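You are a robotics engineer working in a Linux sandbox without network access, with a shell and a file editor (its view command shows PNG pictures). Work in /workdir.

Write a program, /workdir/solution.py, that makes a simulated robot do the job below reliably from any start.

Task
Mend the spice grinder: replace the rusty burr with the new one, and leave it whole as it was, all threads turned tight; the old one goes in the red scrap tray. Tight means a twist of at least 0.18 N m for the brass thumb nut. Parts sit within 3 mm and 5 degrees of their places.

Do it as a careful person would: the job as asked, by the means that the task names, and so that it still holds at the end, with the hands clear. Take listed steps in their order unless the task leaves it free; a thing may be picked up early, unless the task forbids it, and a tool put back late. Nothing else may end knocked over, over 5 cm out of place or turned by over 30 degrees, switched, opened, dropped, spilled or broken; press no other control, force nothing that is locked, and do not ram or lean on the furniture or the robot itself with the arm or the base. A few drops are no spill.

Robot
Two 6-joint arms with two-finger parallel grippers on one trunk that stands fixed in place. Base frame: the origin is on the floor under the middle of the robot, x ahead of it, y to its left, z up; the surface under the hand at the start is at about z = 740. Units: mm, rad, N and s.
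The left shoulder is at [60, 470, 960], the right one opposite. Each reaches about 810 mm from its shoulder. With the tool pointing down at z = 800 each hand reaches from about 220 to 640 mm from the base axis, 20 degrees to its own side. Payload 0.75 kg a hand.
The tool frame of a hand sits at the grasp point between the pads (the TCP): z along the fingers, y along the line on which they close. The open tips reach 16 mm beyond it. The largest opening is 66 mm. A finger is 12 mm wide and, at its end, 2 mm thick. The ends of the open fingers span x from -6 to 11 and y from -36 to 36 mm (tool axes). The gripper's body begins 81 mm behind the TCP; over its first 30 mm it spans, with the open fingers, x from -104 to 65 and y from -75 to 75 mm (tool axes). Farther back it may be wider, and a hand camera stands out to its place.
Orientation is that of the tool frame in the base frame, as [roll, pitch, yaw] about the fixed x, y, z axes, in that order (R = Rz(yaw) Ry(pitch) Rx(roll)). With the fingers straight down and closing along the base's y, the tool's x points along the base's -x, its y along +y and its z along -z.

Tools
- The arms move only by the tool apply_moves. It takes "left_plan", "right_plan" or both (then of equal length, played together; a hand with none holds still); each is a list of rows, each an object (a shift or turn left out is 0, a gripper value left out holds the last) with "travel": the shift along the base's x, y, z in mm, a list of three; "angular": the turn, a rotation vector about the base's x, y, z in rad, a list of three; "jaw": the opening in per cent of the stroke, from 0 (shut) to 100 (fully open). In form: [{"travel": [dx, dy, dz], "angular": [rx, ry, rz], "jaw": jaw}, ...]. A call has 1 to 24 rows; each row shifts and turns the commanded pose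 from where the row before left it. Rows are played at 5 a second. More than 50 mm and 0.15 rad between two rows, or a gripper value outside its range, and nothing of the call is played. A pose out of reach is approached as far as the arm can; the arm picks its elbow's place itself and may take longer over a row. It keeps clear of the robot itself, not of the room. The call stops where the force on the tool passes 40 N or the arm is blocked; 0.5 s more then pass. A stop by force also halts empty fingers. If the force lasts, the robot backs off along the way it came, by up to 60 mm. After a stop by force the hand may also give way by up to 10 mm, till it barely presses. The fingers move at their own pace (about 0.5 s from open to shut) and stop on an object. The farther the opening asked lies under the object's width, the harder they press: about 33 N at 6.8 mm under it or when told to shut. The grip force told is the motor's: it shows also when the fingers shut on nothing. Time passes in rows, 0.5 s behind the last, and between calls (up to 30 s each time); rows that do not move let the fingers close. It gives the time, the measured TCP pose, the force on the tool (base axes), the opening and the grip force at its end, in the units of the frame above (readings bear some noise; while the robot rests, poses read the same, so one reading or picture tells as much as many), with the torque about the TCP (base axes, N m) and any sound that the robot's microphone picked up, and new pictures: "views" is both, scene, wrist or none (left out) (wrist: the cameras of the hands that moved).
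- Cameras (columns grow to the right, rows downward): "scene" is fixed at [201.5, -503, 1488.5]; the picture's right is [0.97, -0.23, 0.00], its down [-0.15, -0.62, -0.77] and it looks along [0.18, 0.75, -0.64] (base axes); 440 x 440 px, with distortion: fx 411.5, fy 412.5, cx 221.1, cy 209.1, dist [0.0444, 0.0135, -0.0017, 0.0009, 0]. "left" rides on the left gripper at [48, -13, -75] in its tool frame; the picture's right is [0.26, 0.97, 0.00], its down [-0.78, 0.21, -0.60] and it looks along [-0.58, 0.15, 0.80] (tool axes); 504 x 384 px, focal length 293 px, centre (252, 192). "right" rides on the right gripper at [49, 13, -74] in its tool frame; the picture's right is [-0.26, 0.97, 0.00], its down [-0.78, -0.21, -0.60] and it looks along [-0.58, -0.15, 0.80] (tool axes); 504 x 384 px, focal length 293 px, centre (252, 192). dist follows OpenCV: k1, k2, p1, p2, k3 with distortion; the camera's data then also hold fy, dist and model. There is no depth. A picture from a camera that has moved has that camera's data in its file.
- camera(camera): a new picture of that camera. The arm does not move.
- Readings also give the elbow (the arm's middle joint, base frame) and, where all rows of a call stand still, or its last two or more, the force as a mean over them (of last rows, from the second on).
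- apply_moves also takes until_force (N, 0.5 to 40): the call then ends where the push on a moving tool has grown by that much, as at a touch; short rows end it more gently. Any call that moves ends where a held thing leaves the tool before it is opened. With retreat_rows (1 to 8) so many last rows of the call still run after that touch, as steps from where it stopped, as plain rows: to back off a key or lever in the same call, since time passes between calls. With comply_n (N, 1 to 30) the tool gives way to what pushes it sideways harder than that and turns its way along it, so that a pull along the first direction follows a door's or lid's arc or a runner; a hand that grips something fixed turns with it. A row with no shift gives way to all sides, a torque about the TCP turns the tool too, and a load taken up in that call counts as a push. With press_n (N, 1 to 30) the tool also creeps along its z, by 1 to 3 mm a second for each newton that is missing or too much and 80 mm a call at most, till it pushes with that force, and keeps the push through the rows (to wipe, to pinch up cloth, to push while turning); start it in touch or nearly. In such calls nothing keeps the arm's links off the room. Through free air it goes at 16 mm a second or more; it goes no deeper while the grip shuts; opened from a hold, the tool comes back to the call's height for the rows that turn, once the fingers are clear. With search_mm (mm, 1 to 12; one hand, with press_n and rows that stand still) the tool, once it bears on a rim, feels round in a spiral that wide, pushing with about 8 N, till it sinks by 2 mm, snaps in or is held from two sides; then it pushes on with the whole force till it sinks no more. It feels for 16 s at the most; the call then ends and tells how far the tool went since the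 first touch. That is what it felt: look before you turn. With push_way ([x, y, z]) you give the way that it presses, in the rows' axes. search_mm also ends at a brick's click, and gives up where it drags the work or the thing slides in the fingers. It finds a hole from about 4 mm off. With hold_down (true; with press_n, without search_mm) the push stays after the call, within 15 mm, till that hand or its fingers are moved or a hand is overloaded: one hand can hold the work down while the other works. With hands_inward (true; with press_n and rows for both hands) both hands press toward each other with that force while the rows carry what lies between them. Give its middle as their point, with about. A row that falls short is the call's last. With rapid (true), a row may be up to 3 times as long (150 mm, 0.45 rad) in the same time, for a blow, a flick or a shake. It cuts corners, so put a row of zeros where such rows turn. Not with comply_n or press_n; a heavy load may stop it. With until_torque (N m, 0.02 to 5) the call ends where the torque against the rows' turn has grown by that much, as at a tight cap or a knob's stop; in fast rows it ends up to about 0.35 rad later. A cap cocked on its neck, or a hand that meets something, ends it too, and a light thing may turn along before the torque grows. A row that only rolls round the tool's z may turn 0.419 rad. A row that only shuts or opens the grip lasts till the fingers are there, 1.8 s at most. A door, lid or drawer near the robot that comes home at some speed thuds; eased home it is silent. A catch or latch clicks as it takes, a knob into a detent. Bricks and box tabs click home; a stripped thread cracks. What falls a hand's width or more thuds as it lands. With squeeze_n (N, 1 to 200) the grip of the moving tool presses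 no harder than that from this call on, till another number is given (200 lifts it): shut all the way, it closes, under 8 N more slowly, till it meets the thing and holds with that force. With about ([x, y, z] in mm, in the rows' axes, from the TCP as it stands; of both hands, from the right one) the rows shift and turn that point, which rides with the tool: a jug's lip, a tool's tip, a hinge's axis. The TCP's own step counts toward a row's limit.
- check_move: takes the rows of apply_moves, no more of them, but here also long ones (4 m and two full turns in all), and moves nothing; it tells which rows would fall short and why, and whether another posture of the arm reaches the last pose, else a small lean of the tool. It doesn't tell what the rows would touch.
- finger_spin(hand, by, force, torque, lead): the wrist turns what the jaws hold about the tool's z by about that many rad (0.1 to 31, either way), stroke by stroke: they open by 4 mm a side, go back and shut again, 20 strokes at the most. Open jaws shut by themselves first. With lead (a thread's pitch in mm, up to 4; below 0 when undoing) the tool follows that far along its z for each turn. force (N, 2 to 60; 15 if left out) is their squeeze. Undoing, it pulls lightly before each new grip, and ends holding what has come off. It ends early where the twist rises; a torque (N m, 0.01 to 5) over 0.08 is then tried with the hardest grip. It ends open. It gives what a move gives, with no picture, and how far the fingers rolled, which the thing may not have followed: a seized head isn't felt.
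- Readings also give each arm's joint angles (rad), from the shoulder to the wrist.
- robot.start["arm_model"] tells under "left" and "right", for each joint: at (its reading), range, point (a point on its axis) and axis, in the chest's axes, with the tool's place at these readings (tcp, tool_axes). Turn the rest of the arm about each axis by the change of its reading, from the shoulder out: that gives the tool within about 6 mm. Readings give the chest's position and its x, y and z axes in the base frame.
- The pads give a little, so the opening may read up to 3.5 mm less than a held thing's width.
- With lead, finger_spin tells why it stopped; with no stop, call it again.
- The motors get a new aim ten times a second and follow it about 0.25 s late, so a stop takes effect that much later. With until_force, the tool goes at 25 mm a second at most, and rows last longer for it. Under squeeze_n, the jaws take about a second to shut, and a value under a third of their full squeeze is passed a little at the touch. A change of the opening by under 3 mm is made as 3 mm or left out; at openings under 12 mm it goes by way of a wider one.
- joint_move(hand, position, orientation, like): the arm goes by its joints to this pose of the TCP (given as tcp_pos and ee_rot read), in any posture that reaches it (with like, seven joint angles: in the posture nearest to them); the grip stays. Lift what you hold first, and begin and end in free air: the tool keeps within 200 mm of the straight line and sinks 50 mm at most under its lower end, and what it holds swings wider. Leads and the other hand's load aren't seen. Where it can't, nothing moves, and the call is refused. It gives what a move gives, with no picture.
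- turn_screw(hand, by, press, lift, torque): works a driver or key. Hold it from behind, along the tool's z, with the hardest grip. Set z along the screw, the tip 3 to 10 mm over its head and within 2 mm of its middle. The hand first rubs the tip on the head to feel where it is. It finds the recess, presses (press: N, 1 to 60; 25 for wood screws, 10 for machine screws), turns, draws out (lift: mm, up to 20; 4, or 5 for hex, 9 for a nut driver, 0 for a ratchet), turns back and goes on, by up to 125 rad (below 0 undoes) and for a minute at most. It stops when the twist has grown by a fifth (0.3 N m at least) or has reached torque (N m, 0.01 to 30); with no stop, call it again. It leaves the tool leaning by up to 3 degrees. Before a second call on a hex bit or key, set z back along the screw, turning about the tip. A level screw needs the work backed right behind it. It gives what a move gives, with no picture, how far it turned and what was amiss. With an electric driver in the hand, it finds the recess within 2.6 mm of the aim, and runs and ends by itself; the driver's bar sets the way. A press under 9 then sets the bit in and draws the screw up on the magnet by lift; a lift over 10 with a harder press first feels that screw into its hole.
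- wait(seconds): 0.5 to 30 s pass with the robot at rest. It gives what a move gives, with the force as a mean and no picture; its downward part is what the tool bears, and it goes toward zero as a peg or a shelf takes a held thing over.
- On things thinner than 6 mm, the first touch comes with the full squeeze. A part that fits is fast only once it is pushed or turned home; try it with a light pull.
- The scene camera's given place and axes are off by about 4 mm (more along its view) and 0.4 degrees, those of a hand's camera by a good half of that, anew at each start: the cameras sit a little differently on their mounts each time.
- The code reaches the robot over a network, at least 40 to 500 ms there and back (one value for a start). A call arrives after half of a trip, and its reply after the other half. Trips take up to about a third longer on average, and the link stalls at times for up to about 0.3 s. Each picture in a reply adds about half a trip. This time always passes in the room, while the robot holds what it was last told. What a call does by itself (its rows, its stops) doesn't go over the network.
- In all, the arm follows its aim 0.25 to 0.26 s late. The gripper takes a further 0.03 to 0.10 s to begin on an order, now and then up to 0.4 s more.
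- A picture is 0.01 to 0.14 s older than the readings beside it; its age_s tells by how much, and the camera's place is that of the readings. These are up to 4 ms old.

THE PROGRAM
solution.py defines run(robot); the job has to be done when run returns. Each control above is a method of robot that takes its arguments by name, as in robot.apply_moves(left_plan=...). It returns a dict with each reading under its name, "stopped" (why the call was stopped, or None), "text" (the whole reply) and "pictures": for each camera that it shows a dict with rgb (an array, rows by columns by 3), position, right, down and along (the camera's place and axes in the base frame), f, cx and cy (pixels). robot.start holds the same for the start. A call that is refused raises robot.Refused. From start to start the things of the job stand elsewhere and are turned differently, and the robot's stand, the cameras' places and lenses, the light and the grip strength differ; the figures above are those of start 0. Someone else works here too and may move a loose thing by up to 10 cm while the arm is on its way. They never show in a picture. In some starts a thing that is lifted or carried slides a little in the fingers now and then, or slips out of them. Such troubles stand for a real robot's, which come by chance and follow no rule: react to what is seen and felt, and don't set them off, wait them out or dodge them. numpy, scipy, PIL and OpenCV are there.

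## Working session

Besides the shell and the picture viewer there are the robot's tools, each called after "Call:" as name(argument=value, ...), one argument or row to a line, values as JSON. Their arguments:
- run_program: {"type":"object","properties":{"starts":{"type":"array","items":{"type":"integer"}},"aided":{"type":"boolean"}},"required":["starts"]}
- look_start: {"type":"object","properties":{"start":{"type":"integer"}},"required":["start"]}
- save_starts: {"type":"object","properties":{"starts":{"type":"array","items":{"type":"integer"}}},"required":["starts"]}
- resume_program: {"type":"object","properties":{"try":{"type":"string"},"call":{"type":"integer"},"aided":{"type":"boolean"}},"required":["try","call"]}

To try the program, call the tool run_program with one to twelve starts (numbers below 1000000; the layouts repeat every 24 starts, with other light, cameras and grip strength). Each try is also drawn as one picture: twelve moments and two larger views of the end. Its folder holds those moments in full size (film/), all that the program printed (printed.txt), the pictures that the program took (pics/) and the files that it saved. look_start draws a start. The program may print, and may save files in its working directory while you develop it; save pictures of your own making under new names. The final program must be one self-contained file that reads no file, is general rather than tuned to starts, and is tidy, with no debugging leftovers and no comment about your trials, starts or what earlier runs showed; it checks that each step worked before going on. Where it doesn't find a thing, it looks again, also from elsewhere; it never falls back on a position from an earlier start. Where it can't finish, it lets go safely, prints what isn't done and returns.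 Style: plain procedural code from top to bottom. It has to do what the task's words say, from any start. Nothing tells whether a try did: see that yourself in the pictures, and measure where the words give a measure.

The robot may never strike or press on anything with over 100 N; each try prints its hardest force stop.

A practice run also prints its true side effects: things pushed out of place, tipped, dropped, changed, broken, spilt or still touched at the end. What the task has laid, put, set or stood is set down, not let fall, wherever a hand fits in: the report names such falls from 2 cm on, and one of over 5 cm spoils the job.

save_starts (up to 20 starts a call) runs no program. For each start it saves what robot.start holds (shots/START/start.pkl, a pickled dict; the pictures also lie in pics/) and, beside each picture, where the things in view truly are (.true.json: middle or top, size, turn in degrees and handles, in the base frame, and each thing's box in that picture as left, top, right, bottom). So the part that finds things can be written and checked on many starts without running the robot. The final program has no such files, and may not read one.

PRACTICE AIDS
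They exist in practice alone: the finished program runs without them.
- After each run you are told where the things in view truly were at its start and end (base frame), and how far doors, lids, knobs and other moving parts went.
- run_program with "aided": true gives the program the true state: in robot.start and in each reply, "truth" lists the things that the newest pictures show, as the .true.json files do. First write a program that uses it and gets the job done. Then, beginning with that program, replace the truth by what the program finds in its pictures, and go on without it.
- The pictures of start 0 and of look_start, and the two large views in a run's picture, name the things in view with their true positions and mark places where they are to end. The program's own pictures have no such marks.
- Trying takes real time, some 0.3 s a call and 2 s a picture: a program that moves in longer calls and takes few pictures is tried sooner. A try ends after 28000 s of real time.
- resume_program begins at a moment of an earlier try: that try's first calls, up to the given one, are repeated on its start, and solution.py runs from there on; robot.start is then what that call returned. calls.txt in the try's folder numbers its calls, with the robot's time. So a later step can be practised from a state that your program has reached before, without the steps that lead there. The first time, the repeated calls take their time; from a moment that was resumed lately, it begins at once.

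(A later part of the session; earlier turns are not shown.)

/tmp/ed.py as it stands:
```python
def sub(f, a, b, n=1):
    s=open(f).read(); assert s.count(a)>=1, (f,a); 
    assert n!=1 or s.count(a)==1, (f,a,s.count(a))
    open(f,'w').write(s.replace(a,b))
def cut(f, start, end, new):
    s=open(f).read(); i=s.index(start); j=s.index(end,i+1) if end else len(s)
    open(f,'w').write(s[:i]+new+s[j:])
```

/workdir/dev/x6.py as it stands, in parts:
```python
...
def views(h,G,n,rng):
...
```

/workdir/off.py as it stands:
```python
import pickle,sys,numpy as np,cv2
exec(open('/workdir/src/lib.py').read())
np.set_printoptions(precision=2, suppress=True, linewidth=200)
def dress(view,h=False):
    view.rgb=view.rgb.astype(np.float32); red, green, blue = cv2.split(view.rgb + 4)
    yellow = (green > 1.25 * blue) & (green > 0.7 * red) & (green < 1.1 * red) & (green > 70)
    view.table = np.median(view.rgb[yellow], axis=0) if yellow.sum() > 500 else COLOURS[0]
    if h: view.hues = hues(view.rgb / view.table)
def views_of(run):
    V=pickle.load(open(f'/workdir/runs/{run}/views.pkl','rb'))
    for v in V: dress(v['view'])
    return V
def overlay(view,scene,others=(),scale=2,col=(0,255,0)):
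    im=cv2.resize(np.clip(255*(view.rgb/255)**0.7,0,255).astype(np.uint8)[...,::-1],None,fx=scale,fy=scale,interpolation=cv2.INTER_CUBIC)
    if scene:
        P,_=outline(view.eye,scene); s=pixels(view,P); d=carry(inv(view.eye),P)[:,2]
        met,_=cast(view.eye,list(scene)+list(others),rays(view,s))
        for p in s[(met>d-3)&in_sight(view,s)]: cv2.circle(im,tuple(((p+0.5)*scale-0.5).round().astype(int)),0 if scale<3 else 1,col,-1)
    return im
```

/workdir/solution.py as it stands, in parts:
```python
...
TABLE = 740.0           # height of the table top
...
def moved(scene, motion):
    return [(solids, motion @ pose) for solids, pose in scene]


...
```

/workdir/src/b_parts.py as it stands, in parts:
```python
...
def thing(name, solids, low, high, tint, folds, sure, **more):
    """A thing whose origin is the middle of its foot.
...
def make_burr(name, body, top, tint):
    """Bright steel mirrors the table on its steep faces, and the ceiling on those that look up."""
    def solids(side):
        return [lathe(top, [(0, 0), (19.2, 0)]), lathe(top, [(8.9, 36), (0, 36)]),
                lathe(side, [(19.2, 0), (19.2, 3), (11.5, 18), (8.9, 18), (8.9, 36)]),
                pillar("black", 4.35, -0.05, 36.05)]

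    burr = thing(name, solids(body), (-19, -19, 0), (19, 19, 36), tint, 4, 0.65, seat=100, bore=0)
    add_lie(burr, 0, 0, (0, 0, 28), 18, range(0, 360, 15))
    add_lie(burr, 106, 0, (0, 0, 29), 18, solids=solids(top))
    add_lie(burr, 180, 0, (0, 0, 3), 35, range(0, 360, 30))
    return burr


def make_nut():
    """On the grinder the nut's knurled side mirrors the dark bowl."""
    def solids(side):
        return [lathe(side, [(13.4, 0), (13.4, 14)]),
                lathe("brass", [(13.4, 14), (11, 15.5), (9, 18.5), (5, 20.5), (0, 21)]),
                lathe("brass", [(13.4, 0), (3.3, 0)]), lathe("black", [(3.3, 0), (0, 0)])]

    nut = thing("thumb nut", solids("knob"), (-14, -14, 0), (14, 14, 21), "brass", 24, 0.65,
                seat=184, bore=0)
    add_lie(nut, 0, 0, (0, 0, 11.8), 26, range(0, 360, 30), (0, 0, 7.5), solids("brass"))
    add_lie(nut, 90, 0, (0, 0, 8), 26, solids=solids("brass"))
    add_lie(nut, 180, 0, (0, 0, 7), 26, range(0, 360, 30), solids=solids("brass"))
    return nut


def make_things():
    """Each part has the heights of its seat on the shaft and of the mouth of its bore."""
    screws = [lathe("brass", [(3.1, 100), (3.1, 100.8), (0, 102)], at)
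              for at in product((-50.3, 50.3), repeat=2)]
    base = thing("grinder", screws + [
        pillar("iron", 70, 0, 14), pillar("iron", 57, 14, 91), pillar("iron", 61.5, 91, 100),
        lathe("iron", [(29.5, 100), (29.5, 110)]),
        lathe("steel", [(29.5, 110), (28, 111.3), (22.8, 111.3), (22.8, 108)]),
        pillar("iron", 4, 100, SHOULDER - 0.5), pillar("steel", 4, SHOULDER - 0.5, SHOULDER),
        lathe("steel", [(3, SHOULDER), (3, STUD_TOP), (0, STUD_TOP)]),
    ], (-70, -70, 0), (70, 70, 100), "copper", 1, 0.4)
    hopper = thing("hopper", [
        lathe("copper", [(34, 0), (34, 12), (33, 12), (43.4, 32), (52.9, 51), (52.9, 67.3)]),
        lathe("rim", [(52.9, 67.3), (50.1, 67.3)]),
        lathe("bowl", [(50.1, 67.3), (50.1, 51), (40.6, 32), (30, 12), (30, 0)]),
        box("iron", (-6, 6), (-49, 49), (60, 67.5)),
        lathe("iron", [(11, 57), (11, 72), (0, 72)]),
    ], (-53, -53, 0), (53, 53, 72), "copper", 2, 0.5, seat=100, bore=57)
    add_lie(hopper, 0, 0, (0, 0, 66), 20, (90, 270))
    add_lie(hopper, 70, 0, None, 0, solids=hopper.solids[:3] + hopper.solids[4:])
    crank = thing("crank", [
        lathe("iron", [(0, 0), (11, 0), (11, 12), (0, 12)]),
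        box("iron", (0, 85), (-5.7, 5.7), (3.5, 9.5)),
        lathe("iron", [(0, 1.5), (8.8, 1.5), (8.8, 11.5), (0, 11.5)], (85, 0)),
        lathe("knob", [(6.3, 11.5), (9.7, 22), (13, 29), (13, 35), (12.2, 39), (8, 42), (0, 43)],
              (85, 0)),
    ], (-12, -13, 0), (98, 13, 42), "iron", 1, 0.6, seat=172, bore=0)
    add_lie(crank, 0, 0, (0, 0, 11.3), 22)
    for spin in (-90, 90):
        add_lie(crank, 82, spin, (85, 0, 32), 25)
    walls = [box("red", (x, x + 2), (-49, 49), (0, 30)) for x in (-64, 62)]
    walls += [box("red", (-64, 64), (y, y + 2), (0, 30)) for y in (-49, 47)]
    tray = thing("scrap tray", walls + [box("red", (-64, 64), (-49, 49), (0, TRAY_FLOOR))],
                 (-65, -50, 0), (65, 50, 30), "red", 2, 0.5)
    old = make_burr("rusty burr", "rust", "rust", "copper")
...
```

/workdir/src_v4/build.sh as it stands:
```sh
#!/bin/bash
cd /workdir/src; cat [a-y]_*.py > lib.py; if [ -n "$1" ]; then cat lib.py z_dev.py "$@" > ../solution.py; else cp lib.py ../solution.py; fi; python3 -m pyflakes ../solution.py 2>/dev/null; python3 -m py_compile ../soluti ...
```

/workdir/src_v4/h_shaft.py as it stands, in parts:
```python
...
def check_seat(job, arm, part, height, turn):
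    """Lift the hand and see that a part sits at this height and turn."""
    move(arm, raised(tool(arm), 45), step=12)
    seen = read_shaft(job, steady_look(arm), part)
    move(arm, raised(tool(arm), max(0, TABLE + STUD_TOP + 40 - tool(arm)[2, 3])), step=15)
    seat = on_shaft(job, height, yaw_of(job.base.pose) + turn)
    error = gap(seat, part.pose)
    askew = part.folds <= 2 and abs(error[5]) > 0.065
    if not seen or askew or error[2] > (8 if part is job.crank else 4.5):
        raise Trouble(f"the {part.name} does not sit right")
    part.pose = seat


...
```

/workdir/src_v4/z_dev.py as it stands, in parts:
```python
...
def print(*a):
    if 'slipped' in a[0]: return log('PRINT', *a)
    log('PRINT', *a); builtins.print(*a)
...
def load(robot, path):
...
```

Call:
run_program(
  starts=[94,95,96,97,98,99,100,101,102,103,104,116],
  aided=false,
)

```text
start 94: the program ran to its end; ended at 1121 s after 669 calls; force stops 0; side effects: none; picture: runs/044_start94/film.png
truly, at the start (base frame, mm): spice grinder base middle [431.0, 102.0, 838.0], turned -139.0 degrees; new burr middle [471.0, -51.0, 758.0], turned -178.0 degrees; copper hopper middle [431.0, 102.0, 876.0], turned -139.0 degrees; grinder crank middle [398.0, 73.0, 933.0], turned -139.0 degrees; brass thumb nut middle [431.0, 102.0, 934.0], turned -139.0 degrees; rusty burr middle [431.0, 102.0, 858.0], turned -139.0 degrees; scrap top [570.0, -170.0, 744.0], turned -90.0 degrees
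truly, at the end (base frame, mm): spice grinder base middle [431.0, 102.0, 838.0], turned -139.0 degrees; new burr middle [431.0, 102.0, 858.0], turned -138.0 degrees; copper hopper middle [431.0, 103.0, 876.0], turned -139.0 degrees; grinder crank middle [398.0, 74.0, 933.0], turned -140.0 degrees; brass thumb nut middle [431.0, 102.0, 934.0], turned -172.0 degrees; rusty burr middle [564.0, -171.0, 762.0], turned 179.0 degrees; scrap top [570.0, -170.0, 744.0], turned -90.0 degrees
the hopper does not sit right; trying again
the hopper does not sit right; trying again
the hopper does not sit right; trying again

start 95: the program ran to its end; ended at 834 s after 471 calls; force stops 0; side effects: none; picture: runs/044_start95/film.png
truly, at the start (base frame, mm): spice grinder base middle [486.0, 253.0, 838.0], turned -90.0 degrees; new burr middle [377.0, 128.0, 758.0], turned -81.0 degrees; copper hopper middle [486.0, 253.0, 876.0], turned -90.0 degrees; grinder crank middle [486.0, 209.0, 933.0], turned -90.0 degrees; brass thumb nut middle [486.0, 253.0, 934.0], turned -90.0 degrees; rusty burr middle [486.0, 253.0, 858.0], turned -90.0 degrees; scrap top [336.0, -3.0, 744.0], turned -130.0 degrees
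truly, at the end (base frame, mm): spice grinder base middle [484.0, 252.0, 838.0], turned -91.0 degrees; new burr middle [484.0, 252.0, 858.0], turned -92.0 degrees; copper hopper middle [485.0, 252.0, 876.0], turned -90.0 degrees; grinder crank middle [484.0, 208.0, 933.0], turned -91.0 degrees; brass thumb nut middle [484.0, 252.0, 934.0], turned -91.0 degrees; rusty burr middle [333.0, 0.0, 762.0], turned -131.0 degrees; scrap top [336.0, -3.0, 744.0], turned -130.0 degrees

start 96: the program ran to its end; ended at 849 s after 510 calls; force stops 0; side effects: none; picture: runs/044_start96/film.png
truly, at the start (base frame, mm): spice grinder base middle [362.0, 90.0, 838.0], turned -132.0 degrees; new burr middle [557.0, 253.0, 758.0], turned 128.0 degrees; copper hopper middle [362.0, 90.0, 876.0], turned -132.0 degrees; grinder crank middle [333.0, 58.0, 933.0], turned -132.0 degrees; brass thumb nut middle [362.0, 90.0, 934.0], turned -132.0 degrees; rusty burr middle [362.0, 90.0, 858.0], turned -132.0 degrees; scrap top [544.0, 2.0, 744.0], turned 86.0 degrees; red scrap tray middle [544.0, 2.0, 755.0], turned 86.0 degrees
truly, at the end (base frame, mm): spice grinder base middle [362.0, 90.0, 838.0], turned -132.0 degrees; new burr middle [362.0, 90.0, 858.0], turned 138.0 degrees; copper hopper middle [362.0, 91.0, 876.0], turned -133.0 degrees; grinder crank middle [333.0, 58.0, 933.0], turned -133.0 degrees; brass thumb nut middle [362.0, 90.0, 934.0], turned -58.0 degrees; rusty burr middle [544.0, 0.0, 762.0], turned -154.0 degrees; scrap top [544.0, 2.0, 744.0], turned 86.0 degrees

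start 97: the program ran to its end; ended at 917 s after 571 calls; force stops 0; side effects: none; picture: runs/044_start97/film.png
truly, at the start (base frame, mm): spice grinder base middle [425.0, 40.0, 838.0], turned -70.0 degrees; new burr middle [347.0, -268.0, 758.0], turned -156.0 degrees; copper hopper middle [425.0, 40.0, 876.0], turned -70.0 degrees; grinder crank middle [440.0, -1.0, 933.0], turned -70.0 degrees; brass thumb nut middle [425.0, 40.0, 934.0], turned -70.0 degrees; rusty burr middle [425.0, 40.0, 858.0], turned -70.0 degrees; scrap top [527.0, -164.0, 744.0], turned 147.0 degrees
truly, at the end (base frame, mm): spice grinder base middle [425.0, 39.0, 838.0], turned -70.0 degrees; new burr middle [425.0, 39.0, 858.0], turned 111.0 degrees; copper hopper middle [424.0, 40.0, 876.0], turned -71.0 degrees; grinder crank middle [439.0, -2.0, 933.0], turned -71.0 degrees; brass thumb nut middle [425.0, 39.0, 934.0], turned -15.0 degrees; rusty burr middle [525.0, -166.0, 762.0], turned -86.0 degrees; scrap top [527.0, -164.0, 744.0], turned 147.0 degrees

start 98: the program ran to its end; ended at 858 s after 506 calls; force stops 0; side effects: none; picture: runs/044_start98/film.png
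truly, at the start (base frame, mm): spice grinder base middle [481.0, 159.0, 838.0], turned -58.0 degrees; new burr middle [299.0, 89.0, 758.0], turned 134.0 degrees; copper hopper middle [481.0, 159.0, 876.0], turned -58.0 degrees; grinder crank middle [504.0, 122.0, 933.0], turned -58.0 degrees; brass thumb nut middle [481.0, 159.0, 934.0], turned -58.0 degrees; scrap top [470.0, -170.0, 744.0], turned -90.0 degrees; red scrap tray middle [470.0, -170.0, 755.0], turned -90.0 degrees; leaflet middle [719.0, 229.0, 873.0], turned -81.0 degrees
truly, at the end (base frame, mm): spice grinder base middle [481.0, 159.0, 838.0], turned -58.0 degrees; new burr middle [480.0, 159.0, 858.0], turned 121.0 degrees; copper hopper middle [480.0, 160.0, 876.0], turned -59.0 degrees; grinder crank middle [503.0, 122.0, 933.0], turned -60.0 degrees; brass thumb nut middle [481.0, 159.0, 934.0], turned -1.0 degrees; rusty burr middle [469.0, -171.0, 762.0], turned -121.0 degrees; scrap top [470.0, -170.0, 744.0], turned -90.0 degrees

start 99: the program ran to its end; ended at 985 s after 587 calls; force stops 0; side effects: none; picture: runs/044_start99/film.png
truly, at the start (base frame, mm): spice grinder base middle [445.0, 245.0, 838.0], turned -122.0 degrees; new burr middle [630.0, 54.0, 758.0], turned -82.0 degrees; copper hopper middle [445.0, 245.0, 876.0], turned -122.0 degrees; grinder crank middle [422.0, 208.0, 933.0], turned -122.0 degrees; brass thumb nut middle [445.0, 245.0, 934.0], turned -122.0 degrees; rusty burr middle [445.0, 245.0, 858.0], turned -122.0 degrees; scrap top [570.0, -70.0, 744.0], turned -90.0 degrees; red scrap tray middle [570.0, -70.0, 755.0], turned -90.0 degrees
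truly, at the end (base frame, mm): spice grinder base middle [445.0, 246.0, 838.0], turned -122.0 degrees; new burr middle [445.0, 245.0, 858.0], turned 57.0 degrees; copper hopper middle [444.0, 246.0, 876.0], turned -122.0 degrees; grinder crank middle [422.0, 209.0, 933.0], turned -123.0 degrees; brass thumb nut middle [445.0, 246.0, 934.0], turned -138.0 degrees; rusty burr middle [574.0, -67.0, 762.0], turned 115.0 degrees; scrap top [570.0, -70.0, 744.0], turned -90.0 degrees
the fingers did not get round the new burr; trying again

start 100: the program ran to its end; ended at 855 s after 546 calls; force stops 0; side effects: none; picture: runs/044_start100/film.png
truly, at the start (base frame, mm): spice grinder base middle [427.0, 94.0, 838.0], turned -102.0 degrees; new burr middle [275.0, -334.0, 758.0], turned -3.0 degrees; copper hopper middle [427.0, 94.0, 876.0], turned -102.0 degrees; grinder crank middle [418.0, 52.0, 933.0], turned -102.0 degrees; brass thumb nut middle [427.0, 94.0, 934.0], turned -102.0 degrees; rusty burr middle [427.0, 94.0, 858.0], turned -102.0 degrees; scrap top [424.0, -100.0, 744.0], turned 23.0 degrees; red scrap tray middle [424.0, -100.0, 755.0], turned 23.0 degrees
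truly, at the end (base frame, mm): spice grinder base middle [427.0, 95.0, 838.0], turned -102.0 degrees; new burr middle [428.0, 95.0, 858.0], turned 75.0 degrees; copper hopper middle [428.0, 95.0, 876.0], turned -102.0 degrees; grinder crank middle [418.0, 52.0, 933.0], turned -102.0 degrees; brass thumb nut middle [427.0, 95.0, 934.0], turned -155.0 degrees; rusty burr middle [424.0, -102.0, 762.0], turned -157.0 degrees; scrap top [424.0, -100.0, 744.0], turned 23.0 degrees

start 101: the program ran to its end; ended at 753 s after 478 calls; force stops 0; side effects: none; picture: runs/044_start101/film.png
truly, at the start (base frame, mm): spice grinder base middle [490.0, 255.0, 838.0], turned -93.0 degrees; new burr middle [509.0, 63.0, 758.0], turned 52.0 degrees; copper hopper middle [490.0, 255.0, 876.0], turned -93.0 degrees; grinder crank middle [488.0, 211.0, 933.0], turned -93.0 degrees; brass thumb nut middle [490.0, 255.0, 934.0], turned -93.0 degrees; rusty burr middle [490.0, 255.0, 858.0], turned -93.0 degrees; scrap top [520.0, -120.0, 744.0], turned -90.0 degrees; leaflet middle [712.0, 375.0, 873.0], turned -90.0 degrees
truly, at the end (base frame, mm): spice grinder base middle [490.0, 255.0, 838.0], turned -94.0 degrees; new burr middle [491.0, 255.0, 858.0], turned 85.0 degrees; copper hopper middle [490.0, 256.0, 876.0], turned -93.0 degrees; grinder crank middle [488.0, 212.0, 933.0], turned -94.0 degrees; brass thumb nut middle [490.0, 255.0, 934.0], turned -137.0 degrees; rusty burr middle [518.0, -121.0, 762.0], turned 0.0 degrees; scrap top [520.0, -120.0, 744.0], turned -90.0 degrees

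start 102: the program ran to its end; ended at 1010 s after 523 calls; force stops 0; side effects: none; picture: runs/044_start102/film.png
truly, at the start (base frame, mm): spice grinder base middle [535.0, 216.0, 838.0], turned -47.0 degrees; new burr middle [448.0, -89.0, 758.0], turned 92.0 degrees; copper hopper middle [535.0, 216.0, 876.0], turned -47.0 degrees; grinder crank middle [565.0, 184.0, 933.0], turned -47.0 degrees; brass thumb nut middle [535.0, 216.0, 934.0], turned -47.0 degrees; rusty burr middle [535.0, 216.0, 858.0], turned -47.0 degrees; scrap top [670.0, -170.0, 744.0], turned -90.0 degrees
truly, at the end (base frame, mm): spice grinder base middle [535.0, 215.0, 838.0], turned -47.0 degrees; new burr middle [535.0, 215.0, 858.0], turned -136.0 degrees; copper hopper middle [534.0, 216.0, 876.0], turned -46.0 degrees; grinder crank middle [564.0, 184.0, 933.0], turned -48.0 degrees; brass thumb nut middle [535.0, 215.0, 934.0], turned 8.0 degrees; rusty burr middle [672.0, -171.0, 762.0], turned -90.0 degrees; scrap top [670.0, -170.0, 744.0], turned -90.0 degrees

start 103: the program ran to its end; ended at 841 s after 514 calls; force stops 0; side effects: none; picture: runs/044_start103/film.png
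truly, at the start (base frame, mm): spice grinder base middle [417.0, 158.0, 838.0], turned -62.0 degrees; new burr middle [307.0, 6.0, 758.0], turned 9.0 degrees; copper hopper middle [417.0, 158.0, 876.0], turned -62.0 degrees; grinder crank middle [438.0, 119.0, 933.0], turned -62.0 degrees; brass thumb nut middle [417.0, 158.0, 934.0], turned -62.0 degrees; rusty burr middle [417.0, 158.0, 858.0], turned -62.0 degrees; scrap top [384.0, -110.0, 744.0], turned -153.0 degrees; red scrap tray middle [384.0, -110.0, 755.0], turned -153.0 degrees
truly, at the end (base frame, mm): spice grinder base middle [417.0, 158.0, 838.0], turned -62.0 degrees; new burr middle [417.0, 158.0, 858.0], turned 27.0 degrees; copper hopper middle [416.0, 158.0, 876.0], turned -62.0 degrees; grinder crank middle [437.0, 119.0, 933.0], turned -63.0 degrees; brass thumb nut middle [417.0, 158.0, 934.0], turned -60.0 degrees; rusty burr middle [384.0, -110.0, 762.0], turned 116.0 degrees; scrap top [384.0, -110.0, 744.0], turned -153.0 degrees
the fingers did not get round the new burr; trying again

start 104: the program ran to its end; ended at 802 s after 493 calls; force stops 0; side effects: none; picture: runs/044_start104/film.png
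truly, at the start (base frame, mm): spice grinder base middle [426.0, 174.0, 838.0], turned -73.0 degrees; new burr middle [586.0, 182.0, 758.0], turned -133.0 degrees; copper hopper middle [426.0, 174.0, 876.0], turned -73.0 degrees; grinder crank middle [439.0, 132.0, 933.0], turned -73.0 degrees; brass thumb nut middle [426.0, 174.0, 934.0], turned -73.0 degrees; rusty burr middle [426.0, 174.0, 858.0], turned -73.0 degrees; scrap top [420.0, -12.0, 744.0], turned 175.0 degrees; red scrap tray middle [420.0, -12.0, 755.0], turned 175.0 degrees
truly, at the end (base frame, mm): spice grinder base middle [426.0, 174.0, 838.0], turned -73.0 degrees; new burr middle [426.0, 174.0, 858.0], turned -73.0 degrees; copper hopper middle [426.0, 175.0, 876.0], turned -73.0 degrees; grinder crank middle [439.0, 133.0, 933.0], turned -73.0 degrees; brass thumb nut middle [426.0, 174.0, 934.0], turned -56.0 degrees; rusty burr middle [418.0, -11.0, 762.0], turned -95.0 degrees; scrap top [420.0, -12.0, 744.0], turned 175.0 degrees

start 116: the program ran to its end; ended at 898 s after 578 calls; force stops 0; side effects: none; picture: runs/044_start116/film.png
truly, at the start (base frame, mm): spice grinder base middle [396.0, 62.0, 838.0], turned -142.0 degrees; new burr middle [537.0, -82.0, 758.0], turned -112.0 degrees; copper hopper middle [396.0, 62.0, 876.0], turned -142.0 degrees; grinder crank middle [362.0, 35.0, 933.0], turned -142.0 degrees; brass thumb nut middle [396.0, 62.0, 934.0], turned -142.0 degrees; rusty burr middle [396.0, 62.0, 858.0], turned -142.0 degrees; scrap top [463.0, -229.0, 744.0], turned 98.0 degrees; red scrap tray middle [463.0, -229.0, 755.0], turned 98.0 degrees
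truly, at the end (base frame, mm): spice grinder base middle [396.0, 62.0, 838.0], turned -142.0 degrees; new burr middle [396.0, 62.0, 858.0], turned -52.0 degrees; copper hopper middle [396.0, 63.0, 876.0], turned -142.0 degrees; grinder crank middle [362.0, 36.0, 933.0], turned -143.0 degrees; brass thumb nut middle [396.0, 62.0, 934.0], turned -127.0 degrees; rusty burr middle [463.0, -231.0, 762.0], turned -173.0 degrees; scrap top [463.0, -229.0, 744.0], turned 98.0 degrees
the crank slipped out of the fingers; trying again
```

```bash
cd /workdir; cp solution.py /tmp/solution_044.py; cp -r src src_v5; cat > /tmp/t3.py <<'E'
exec(open('/workdir/off.py').read())
V=views_of('031_start70'); ims=[]
for v in V:
    fs=[f for f in v['fits'] if f['name']==['hopper'] and f['spread'][0]==0.5]
    if fs:
        print(v['call'],v['truth']['copper hopper']['centre'],v['truth']['copper hopper']['tilt'],[(round(f['share'],2),round((f['motion']@f['pivot'])[2,3]-TABLE,1)) for f in fs])
        if len(ims)<2:
          for f in fs[:2]:
            v['view'].eye=f['eye']; ims.append(overlay(v['view'],moved(f['scene'],f['motion']),f['others'],2)[:560,150:900])
cv2.imwrite('/tmp/ov.png',np.hstack(ims))
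E
python3 /tmp/t3.py
```

```text
366 [431.0, 102.0, 876.0] 0 [(np.float64(0.55), np.float64(105.9)), (np.float64(0.46), np.float64(103.1)), (np.float64(0.23), np.float64(117.7)), (np.float64(0.55), np.float64(105.9))]
411 [431.0, 103.0, 876.0] 0 [(np.float64(0.44), np.float64(103.6)), (np.float64(0.48), np.float64(103.0)), (np.float64(0.24), np.float64(114.3)), (np.float64(0.48), np.float64(105.9))]
```

View /tmp/ov.png

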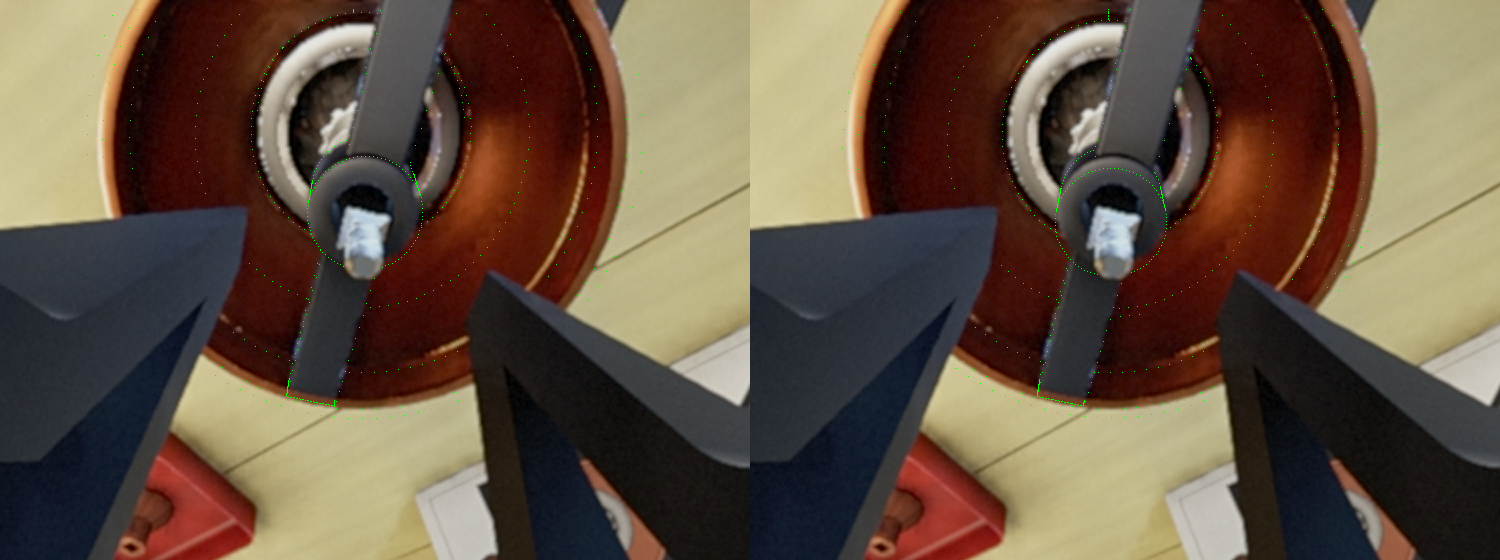

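```bash
cd /workdir; cat > /tmp/t4.py <<'E'
exec(open('/workdir/off.py').read())
import glob,collections
R=collections.defaultdict(list)
key={'hopper':('copper hopper',100,876),'crank':('grinder crank',172,933),'thumb nut':('brass thumb nut',184,934),'new burr':('new burr',100,858)}
for d in sorted(glob.glob('runs/02[67]_*')+glob.glob('runs/031_*')):
    try: V=pickle.load(open(d+'/views.pkl','rb'))
    except Exception: continue
    for v in V:
        for n,(tn,seat,z) in key.items():
            fs=[f for f in v['fits'] if f['name']==[n] and f['spread'][0]==0.5]
            if fs and tn in v['truth']:
                t=[(f['share']-np.clip(0.01*((f['motion']@f['pivot'])[2,3]-TABLE-seat-1),0,0.07),(f['motion']@f['pivot'])[2,3]-TABLE-seat) for f in fs]
                s,h=max(t); R[n,int(v['truth'][tn]['centre'][2]-z)].append((round(float(h),1),round(float(s),2)))
for k in sorted(R): print(k,len(R[k]),'h',[h for h,s in sorted(R[k])][:2],'..',[h for h,s in sorted(R[k])][-6:],'min share',sorted(s for h,s in R[k])[:3])
E
python3 /tmp/t4.py
```

```text
('crank', -3) 28 h [0.5, 0.7] .. [4.1, 4.2, 4.2, 4.2, 4.8, 8.8] min share [0.47, 0.67, 0.68]
('crank', -2) 4 h [3.5, 3.6] .. [3.5, 3.6, 4.8, 6.5] min share [0.43, 0.78, 0.79]
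('hopper', 0) 32 h [0.1, 0.2] .. [3.1, 3.2, 3.2, 3.5, 3.6, 5.9] min share [0.44, 0.46, 0.47]
('new burr', 0) 32 h [-1.1, -0.7] .. [1.8, 2.2, 2.2, 2.4, 3.4, 3.8] min share [0.38, 0.39, 0.4]
('thumb nut', -69) 2 h [1.2, 6.3] .. [1.2, 6.3] min share [0.18, 0.26]
('thumb nut', 0) 29 h [0.4, 0.7] .. [3.4, 3.6, 3.6, 4.0, 4.2, 4.4] min share [0.67, 0.68, 0.7]
('thumb nut', 6) 30 h [5.1, 5.6] .. [8.7, 8.7, 8.8, 8.8, 8.8, 9.1] min share [0.45, 0.46, 0.61]
```

```bash
cd /workdir/src; python3 - <<'E'
import sys; sys.path.insert(0,'/tmp')
from ed import *
sub('b_parts.py','''    burr = thing(name, solids(body), (-19, -19, 0), (19, 19, 36), tint, 4, 0.65, seat=100, bore=0)
''','''    burr = thing(name, solids(body), (-19, -19, 0), (19, 19, 36), tint, 4, 0.65,
                 seat=100, bore=0, proud=5)
''')
sub('b_parts.py','seat=184, bore=0)','seat=184, bore=0, proud=5.5)')
sub('b_parts.py','seat=100, bore=57)','seat=100, bore=57, proud=7.5)')
sub('b_parts.py','seat=172, bore=0)','seat=172, bore=0, proud=8)')
sub('b_parts.py','''    """Each part has the heights of its seat on the shaft and of the mouth of its bore."""
''','''    """Each part has the heights of its seat on the shaft and of the mouth of its bore.

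    It is not home if a picture shows it more than proud above its seat.
    """
''')
sub('h_shaft.py','error[2] > (8 if part is job.crank else 4.5)','error[2] > part.proud')
E
./build.sh; cd ..; diff /tmp/solution_044.py solution.py; awk 'length>100' solution.py
```

```text
268c268,269
<     burr = thing(name, solids(body), (-19, -19, 0), (19, 19, 36), tint, 4, 0.65, seat=100, bore=0)
---
>     burr = thing(name, solids(body), (-19, -19, 0), (19, 19, 36), tint, 4, 0.65,
>                  seat=100, bore=0, proud=5)
283c284
<                 seat=184, bore=0)
---
>                 seat=184, bore=0, proud=5.5)
291c292,295
<     """Each part has the heights of its seat on the shaft and of the mouth of its bore."""
---
>     """Each part has the heights of its seat on the shaft and of the mouth of its bore.
> 
>     It is not home if a picture shows it more than proud above its seat.
>     """
307c311
<     ], (-53, -53, 0), (53, 53, 72), "copper", 2, 0.5, seat=100, bore=57)
---
>     ], (-53, -53, 0), (53, 53, 72), "copper", 2, 0.5, seat=100, bore=57, proud=7.5)
316c320
<     ], (-12, -13, 0), (98, 13, 42), "iron", 1, 0.6, seat=172, bore=0)
---
>     ], (-12, -13, 0), (98, 13, 42), "iron", 1, 0.6, seat=172, bore=0, proud=8)
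1637c1641
<     if not seen or askew or error[2] > (8 if part is job.crank else 4.5):
---
>     if not seen or askew or error[2] > part.proud:
```

Call:
run_program(
  starts=[105,106,107,108,109,110,111,112,113,114,115,118],
  aided=false,
)

```text
start 105: the program ran to its end; ended at 785 s after 478 calls; force stops 0; side effects: none; picture: runs/045_start105/film.png
truly, at the start (base frame, mm): spice grinder base middle [531.0, 301.0, 838.0], turned -85.0 degrees; new burr middle [474.0, 177.0, 758.0], turned 21.0 degrees; copper hopper middle [531.0, 301.0, 876.0], turned -85.0 degrees; grinder crank middle [535.0, 257.0, 933.0], turned -85.0 degrees; brass thumb nut middle [531.0, 301.0, 934.0], turned -85.0 degrees; rusty burr middle [531.0, 301.0, 858.0], turned -85.0 degrees; scrap top [439.0, -28.0, 744.0], turned -156.0 degrees
truly, at the end (base frame, mm): spice grinder base middle [531.0, 301.0, 838.0], turned -85.0 degrees; new burr middle [531.0, 301.0, 858.0], turned 95.0 degrees; copper hopper middle [531.0, 301.0, 876.0], turned -85.0 degrees; grinder crank middle [535.0, 257.0, 933.0], turned -86.0 degrees; brass thumb nut middle [531.0, 301.0, 934.0], turned -138.0 degrees; rusty burr middle [438.0, -27.0, 762.0], turned -125.0 degrees; scrap top [439.0, -28.0, 744.0], turned -156.0 degrees

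start 106: the program ran to its end; ended at 989 s after 574 calls; force stops 0; side effects: none; picture: runs/045_start106/film.png
truly, at the start (base frame, mm): spice grinder base middle [418.0, 192.0, 838.0], turned -111.0 degrees; new burr middle [399.0, 55.0, 758.0], turned -125.0 degrees; copper hopper middle [418.0, 192.0, 876.0], turned -111.0 degrees; grinder crank middle [402.0, 152.0, 933.0], turned -111.0 degrees; brass thumb nut middle [418.0, 192.0, 934.0], turned -111.0 degrees; scrap top [520.0, -120.0, 744.0], turned -90.0 degrees; red scrap tray middle [520.0, -120.0, 755.0], turned -90.0 degrees
truly, at the end (base frame, mm): spice grinder base middle [418.0, 192.0, 838.0], turned -111.0 degrees; new burr middle [418.0, 193.0, 858.0], turned -111.0 degrees; copper hopper middle [418.0, 192.0, 876.0], turned -111.0 degrees; grinder crank middle [402.0, 152.0, 933.0], turned -111.0 degrees; brass thumb nut middle [418.0, 192.0, 934.0], turned -174.0 degrees; rusty burr middle [519.0, -120.0, 762.0], turned 59.0 degrees; scrap top [520.0, -120.0, 744.0], turned -90.0 degrees
the new burr slipped out of the fingers; trying again
the new burr slipped out of the fingers; trying again

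start 107: the program ran to its end; ended at 844 s after 499 calls; force stops 0; side effects: none; picture: runs/045_start107/film.png
truly, at the start (base frame, mm): spice grinder base middle [514.0, 282.0, 838.0], turned -90.0 degrees; new burr middle [291.0, -8.0, 758.0], turned -26.0 degrees; copper hopper middle [514.0, 282.0, 876.0], turned -90.0 degrees; grinder crank middle [514.0, 238.0, 933.0], turned -90.0 degrees; brass thumb nut middle [514.0, 282.0, 934.0], turned -90.0 degrees; rusty burr middle [514.0, 282.0, 858.0], turned -90.0 degrees; scrap top [513.0, 19.0, 744.0], turned -65.0 degrees
truly, at the end (base frame, mm): spice grinder base middle [514.0, 282.0, 838.0], turned -90.0 degrees; new burr middle [514.0, 281.0, 858.0], turned -3.0 degrees; copper hopper middle [513.0, 282.0, 876.0], turned -91.0 degrees; grinder crank middle [513.0, 238.0, 933.0], turned -91.0 degrees; brass thumb nut middle [514.0, 282.0, 934.0], turned -136.0 degrees; rusty burr middle [512.0, 19.0, 762.0], turned -125.0 degrees; scrap top [513.0, 19.0, 744.0], turned -65.0 degrees

start 108: the program ran to its end; ended at 815 s after 505 calls; force stops 0; side effects: none; picture: runs/045_start108/film.png
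truly, at the start (base frame, mm): spice grinder base middle [448.0, 149.0, 838.0], turned -90.0 degrees; new burr middle [401.0, 10.0, 758.0], turned -31.0 degrees; copper hopper middle [448.0, 149.0, 876.0], turned -90.0 degrees; grinder crank middle [448.0, 105.0, 933.0], turned -90.0 degrees; brass thumb nut middle [448.0, 149.0, 934.0], turned -90.0 degrees; rusty burr middle [448.0, 149.0, 858.0], turned -90.0 degrees; scrap top [470.0, -120.0, 744.0], turned -90.0 degrees; red scrap tray middle [470.0, -120.0, 755.0], turned -90.0 degrees
truly, at the end (base frame, mm): spice grinder base middle [446.0, 147.0, 838.0], turned -92.0 degrees; new burr middle [445.0, 147.0, 858.0], turned -2.0 degrees; copper hopper middle [445.0, 147.0, 876.0], turned -92.0 degrees; grinder crank middle [444.0, 104.0, 933.0], turned -93.0 degrees; brass thumb nut middle [446.0, 147.0, 934.0], turned 39.0 degrees; rusty burr middle [470.0, -120.0, 762.0], turned -120.0 degrees; scrap top [470.0, -120.0, 744.0], turned -90.0 degrees

start 109: the program ran to its end; ended at 1444 s after 1000 calls; force stops 0; side effects: none; picture: runs/045_start109/film.png
truly, at the start (base frame, mm): spice grinder base middle [389.0, 151.0, 838.0], turned -20.0 degrees; new burr middle [571.0, -123.0, 758.0], turned 47.0 degrees; copper hopper middle [389.0, 151.0, 876.0], turned -20.0 degrees; grinder crank middle [430.0, 136.0, 933.0], turned -20.0 degrees; brass thumb nut middle [389.0, 151.0, 934.0], turned -20.0 degrees; rusty burr middle [389.0, 151.0, 858.0], turned -20.0 degrees; scrap top [470.0, -270.0, 744.0], turned -90.0 degrees; leaflet middle [681.0, 147.0, 873.0], turned -90.0 degrees; red scrap tray middle [470.0, -270.0, 755.0], turned -90.0 degrees
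truly, at the end (base frame, mm): spice grinder base middle [387.0, 150.0, 838.0], turned -22.0 degrees; new burr middle [571.0, -123.0, 758.0], turned 47.0 degrees; copper hopper middle [301.0, -25.0, 776.0], turned 28.0 degrees; grinder crank middle [523.0, 504.0, 761.0], turned 5.0 degrees; brass thumb nut middle [442.0, 306.0, 750.0], turned -20.0 degrees; rusty burr middle [225.0, -104.0, 758.0], turned -104.0 degrees; scrap top [470.0, -270.0, 744.0], turned -90.0 degrees
the fingers did not get round the rusty burr; trying again
the fingers did not get round the rusty burr; trying again
the fingers did not get round the rusty burr; trying again
the fingers did not get round the rusty burr; trying again
the fingers did not get round the rusty burr; trying again
the fingers did not get round the rusty burr; trying again
the fingers did not get round the rusty burr; trying again
the fingers did not get round the rusty burr; trying again
the fingers did not get round the rusty burr; trying again
the fingers did not get round the rusty burr; trying again
the fingers did not get round the rusty burr; trying again
the fingers did not get round the rusty burr; trying again
the fingers did not get round the rusty burr; trying again
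Giving up: 14 tries were of no avail.
Not done: bringing the rusty burr to the tray.
Not done: bringing the new burr to the grinder.
Not done: bringing the hopper to the grinder.
Not done: bringing the crank to the grinder.
Not done: bringing the thumb nut to the grinder.

start 110: the program ran to its end; ended at 753 s after 478 calls; force stops 0; side effects: none; picture: runs/045_start110/film.png
truly, at the start (base frame, mm): spice grinder base middle [473.0, 247.0, 838.0], turned -97.0 degrees; new burr middle [382.0, 25.0, 758.0], turned 74.0 degrees; copper hopper middle [473.0, 247.0, 876.0], turned -97.0 degrees; grinder crank middle [467.0, 203.0, 933.0], turned -97.0 degrees; brass thumb nut middle [473.0, 247.0, 934.0], turned -97.0 degrees; rusty burr middle [473.0, 247.0, 858.0], turned -97.0 degrees; scrap top [470.0, -220.0, 744.0], turned -90.0 degrees; red scrap tray middle [470.0, -220.0, 755.0], turned -90.0 degrees
truly, at the end (base frame, mm): spice grinder base middle [473.0, 247.0, 838.0], turned -97.0 degrees; new burr middle [472.0, 246.0, 858.0], turned 80.0 degrees; copper hopper middle [472.0, 247.0, 876.0], turned -97.0 degrees; grinder crank middle [467.0, 204.0, 933.0], turned -98.0 degrees; brass thumb nut middle [473.0, 247.0, 934.0], turned -95.0 degrees; rusty burr middle [466.0, -224.0, 762.0], turned -179.0 degrees; scrap top [470.0, -220.0, 744.0], turned -90.0 degrees

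start 111: the program ran to its end; ended at 844 s after 530 calls; force stops 0; side effects: none; picture: runs/045_start111/film.png
truly, at the start (base frame, mm): spice grinder base middle [420.0, 157.0, 838.0], turned -137.0 degrees; new burr middle [319.0, 20.0, 758.0], turned -77.0 degrees; copper hopper middle [420.0, 157.0, 876.0], turned -137.0 degrees; grinder crank middle [387.0, 127.0, 933.0], turned -137.0 degrees; brass thumb nut middle [420.0, 157.0, 934.0], turned -137.0 degrees; rusty burr middle [420.0, 157.0, 858.0], turned -137.0 degrees; scrap top [520.0, -120.0, 744.0], turned -90.0 degrees; red scrap tray middle [520.0, -120.0, 755.0], turned -90.0 degrees
truly, at the end (base frame, mm): spice grinder base middle [420.0, 157.0, 838.0], turned -137.0 degrees; new burr middle [419.0, 157.0, 858.0], turned -47.0 degrees; copper hopper middle [419.0, 158.0, 876.0], turned -137.0 degrees; grinder crank middle [387.0, 128.0, 933.0], turned -138.0 degrees; brass thumb nut middle [420.0, 157.0, 934.0], turned -128.0 degrees; rusty burr middle [521.0, -122.0, 762.0], turned -30.0 degrees; scrap top [520.0, -120.0, 744.0], turned -90.0 degrees

start 112: the program ran to its end; ended at 869 s after 522 calls; force stops 0; side effects: none; picture: runs/045_start112/film.png
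truly, at the start (base frame, mm): spice grinder base middle [511.0, 160.0, 838.0], turned -108.0 degrees; new burr middle [506.0, 14.0, 758.0], turned 44.0 degrees; copper hopper middle [511.0, 160.0, 876.0], turned -108.0 degrees; grinder crank middle [498.0, 119.0, 933.0], turned -108.0 degrees; brass thumb nut middle [511.0, 160.0, 934.0], turned -108.0 degrees; rusty burr middle [511.0, 160.0, 858.0], turned -108.0 degrees; scrap top [403.0, -195.0, 744.0], turned -15.0 degrees; red scrap tray middle [403.0, -195.0, 755.0], turned -15.0 degrees
truly, at the end (base frame, mm): spice grinder base middle [511.0, 160.0, 838.0], turned -108.0 degrees; new burr middle [511.0, 160.0, 858.0], turned -16.0 degrees; copper hopper middle [511.0, 160.0, 876.0], turned -108.0 degrees; grinder crank middle [498.0, 119.0, 933.0], turned -109.0 degrees; brass thumb nut middle [511.0, 160.0, 934.0], turned -111.0 degrees; rusty burr middle [403.0, -196.0, 762.0], turned -134.0 degrees; scrap top [403.0, -195.0, 744.0], turned -15.0 degrees

start 113: the program ran to its end; ended at 895 s after 580 calls; force stops 0; side effects: none; picture: runs/045_start113/film.png
truly, at the start (base frame, mm): spice grinder base middle [484.0, 281.0, 838.0], turned -18.0 degrees; new burr middle [420.0, -74.0, 758.0], turned 92.0 degrees; copper hopper middle [484.0, 281.0, 876.0], turned -18.0 degrees; grinder crank middle [526.0, 267.0, 933.0], turned -18.0 degrees; brass thumb nut middle [484.0, 281.0, 934.0], turned -18.0 degrees; rusty burr middle [484.0, 281.0, 858.0], turned -18.0 degrees; scrap top [411.0, 69.0, 744.0], turned -103.0 degrees
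truly, at the end (base frame, mm): spice grinder base middle [484.0, 281.0, 838.0], turned -19.0 degrees; new burr middle [484.0, 281.0, 858.0], turned 159.0 degrees; copper hopper middle [484.0, 281.0, 876.0], turned -21.0 degrees; grinder crank middle [525.0, 267.0, 933.0], turned -19.0 degrees; brass thumb nut middle [484.0, 281.0, 934.0], turned -78.0 degrees; rusty burr middle [405.0, 75.0, 762.0], turned -45.0 degrees; scrap top [411.0, 69.0, 744.0], turned -103.0 degrees
the new burr slipped out of the fingers; trying again
the thumb nut slipped out of the fingers; trying again

start 114: the program ran to its end; ended at 1034 s after 591 calls; force stops 0; side effects: none; picture: runs/045_start114/film.png
truly, at the start (base frame, mm): spice grinder base middle [434.0, 86.0, 838.0], turned -122.0 degrees; new burr middle [536.0, -54.0, 758.0], turned 108.0 degrees; copper hopper middle [434.0, 86.0, 876.0], turned -122.0 degrees; grinder crank middle [411.0, 49.0, 933.0], turned -122.0 degrees; brass thumb nut middle [434.0, 86.0, 934.0], turned -122.0 degrees; rusty burr middle [434.0, 86.0, 858.0], turned -122.0 degrees; scrap top [520.0, -220.0, 744.0], turned -90.0 degrees
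truly, at the end (base frame, mm): spice grinder base middle [434.0, 87.0, 838.0], turned -122.0 degrees; new burr middle [434.0, 87.0, 858.0], turned 59.0 degrees; copper hopper middle [434.0, 87.0, 876.0], turned 58.0 degrees; grinder crank middle [411.0, 50.0, 933.0], turned -122.0 degrees; brass thumb nut middle [434.0, 87.0, 934.0], turned -94.0 degrees; rusty burr middle [516.0, -222.0, 762.0], turned -150.0 degrees; scrap top [520.0, -220.0, 744.0], turned -90.0 degrees
the hopper slipped out of the fingers; trying again
the crank slipped out of the fingers; trying again

start 115: the program ran to its end; ended at 734 s after 472 calls; force stops 0; side effects: none; picture: runs/045_start115/film.png
truly, at the start (base frame, mm): spice grinder base middle [538.0, 287.0, 838.0], turned -124.0 degrees; new burr middle [481.0, 137.0, 758.0], turned -91.0 degrees; copper hopper middle [538.0, 287.0, 876.0], turned -124.0 degrees; grinder crank middle [514.0, 251.0, 933.0], turned -124.0 degrees; brass thumb nut middle [538.0, 287.0, 934.0], turned -124.0 degrees; rusty burr middle [538.0, 287.0, 858.0], turned -124.0 degrees; scrap top [506.0, -1.0, 744.0], turned 7.0 degrees
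truly, at the end (base frame, mm): spice grinder base middle [538.0, 287.0, 838.0], turned -124.0 degrees; new burr middle [538.0, 287.0, 858.0], turned -31.0 degrees; copper hopper middle [538.0, 288.0, 876.0], turned -124.0 degrees; grinder crank middle [514.0, 251.0, 933.0], turned -124.0 degrees; brass thumb nut middle [538.0, 287.0, 934.0], turned -126.0 degrees; rusty burr middle [509.0, -4.0, 762.0], turned -142.0 degrees; scrap top [506.0, -1.0, 744.0], turned 7.0 degrees

start 118: the program ran to its end; ended at 821 s after 531 calls; force stops 0; side effects: none; picture: runs/045_start118/film.png
truly, at the start (base frame, mm): spice grinder base middle [431.0, 102.0, 838.0], turned -139.0 degrees; new burr middle [471.0, -51.0, 758.0], turned -178.0 degrees; copper hopper middle [431.0, 102.0, 876.0], turned -139.0 degrees; grinder crank middle [398.0, 73.0, 933.0], turned -139.0 degrees; brass thumb nut middle [431.0, 102.0, 934.0], turned -139.0 degrees; rusty burr middle [431.0, 102.0, 858.0], turned -139.0 degrees; scrap top [570.0, -170.0, 744.0], turned -90.0 degrees
truly, at the end (base frame, mm): spice grinder base middle [431.0, 102.0, 838.0], turned -139.0 degrees; new burr middle [431.0, 102.0, 858.0], turned -139.0 degrees; copper hopper middle [431.0, 103.0, 876.0], turned -139.0 degrees; grinder crank middle [398.0, 74.0, 933.0], turned -139.0 degrees; brass thumb nut middle [431.0, 102.0, 934.0], turned -170.0 degrees; rusty burr middle [567.0, -170.0, 762.0], turned -179.0 degrees; scrap top [570.0, -170.0, 744.0], turned -90.0 degrees
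```

```bash
cd /workdir; ls; ls runs | tail -15; ls runs/045_start109; cat runs/045_start109/printed.txt | head -40; wc -l src/*.py solution.py
```

```text
__pycache__
crop.py
dev
extract.py
extract2.py
extract3.py
final.py
inhand.py
ins.py
lg.sh
mont.py
off.py
ov.py
ov0.py
pics
relay.py
resid.py
runs
scale.py
shots
solution.py
src
src_v1
src_v2
src_v3
src_v4
src_v5
start0
tbl.py
044_start97
044_start98
044_start99
045_start105
045_start106
045_start107
045_start108
045_start109
045_start110
045_start111
045_start112
045_start113
045_start114
045_start115
045_start118
calls.txt
film
film.png
pics
printed.txt
solution.py
the fingers did not get round the rusty burr; trying again
the fingers did not get round the rusty burr; trying again
the fingers did not get round the rusty burr; trying again
the fingers did not get round the rusty burr; trying again
the fingers did not get round the rusty burr; trying again
the fingers did not get round the rusty burr; trying again
the fingers did not get round the rusty burr; trying again
the fingers did not get round the rusty burr; trying again
the fingers did not get round the rusty burr; trying again
the fingers did not get round the rusty burr; trying again
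the fingers did not get round the rusty burr; trying again
the fingers did not get round the rusty burr; trying again
the fingers did not get round the rusty burr; trying again
Giving up: 14 tries were of no avail.
Not done: bringing the rusty burr to the tray.
Not done: bringing the new burr to the grinder.
Not done: bringing the hopper to the grinder.
Not done: bringing the crank to the grinder.
Not done: bringing the thumb nut to the grinder.
   229 src/a_geo.py
   133 src/b_parts.py
   207 src/c_arm.py
   204 src/d_see.py
   102 src/e_plan.py
   344 src/f_find.py
   257 src/g_hand.py
   185 src/h_shaft.py
   132 src/i_job.py
  1793 src/lib.py
     3 src/x1.py
    12 src/x2.py
    24 src/x3.py
    27 src/x4.py
    22 src/x5.py
    23 src/x6.py
    43 src/xdrop.py
     4 src/xfull.py
    17 src/xrun.py
   108 src/z_dev.py
  1793 solution.py
  5662 total
```

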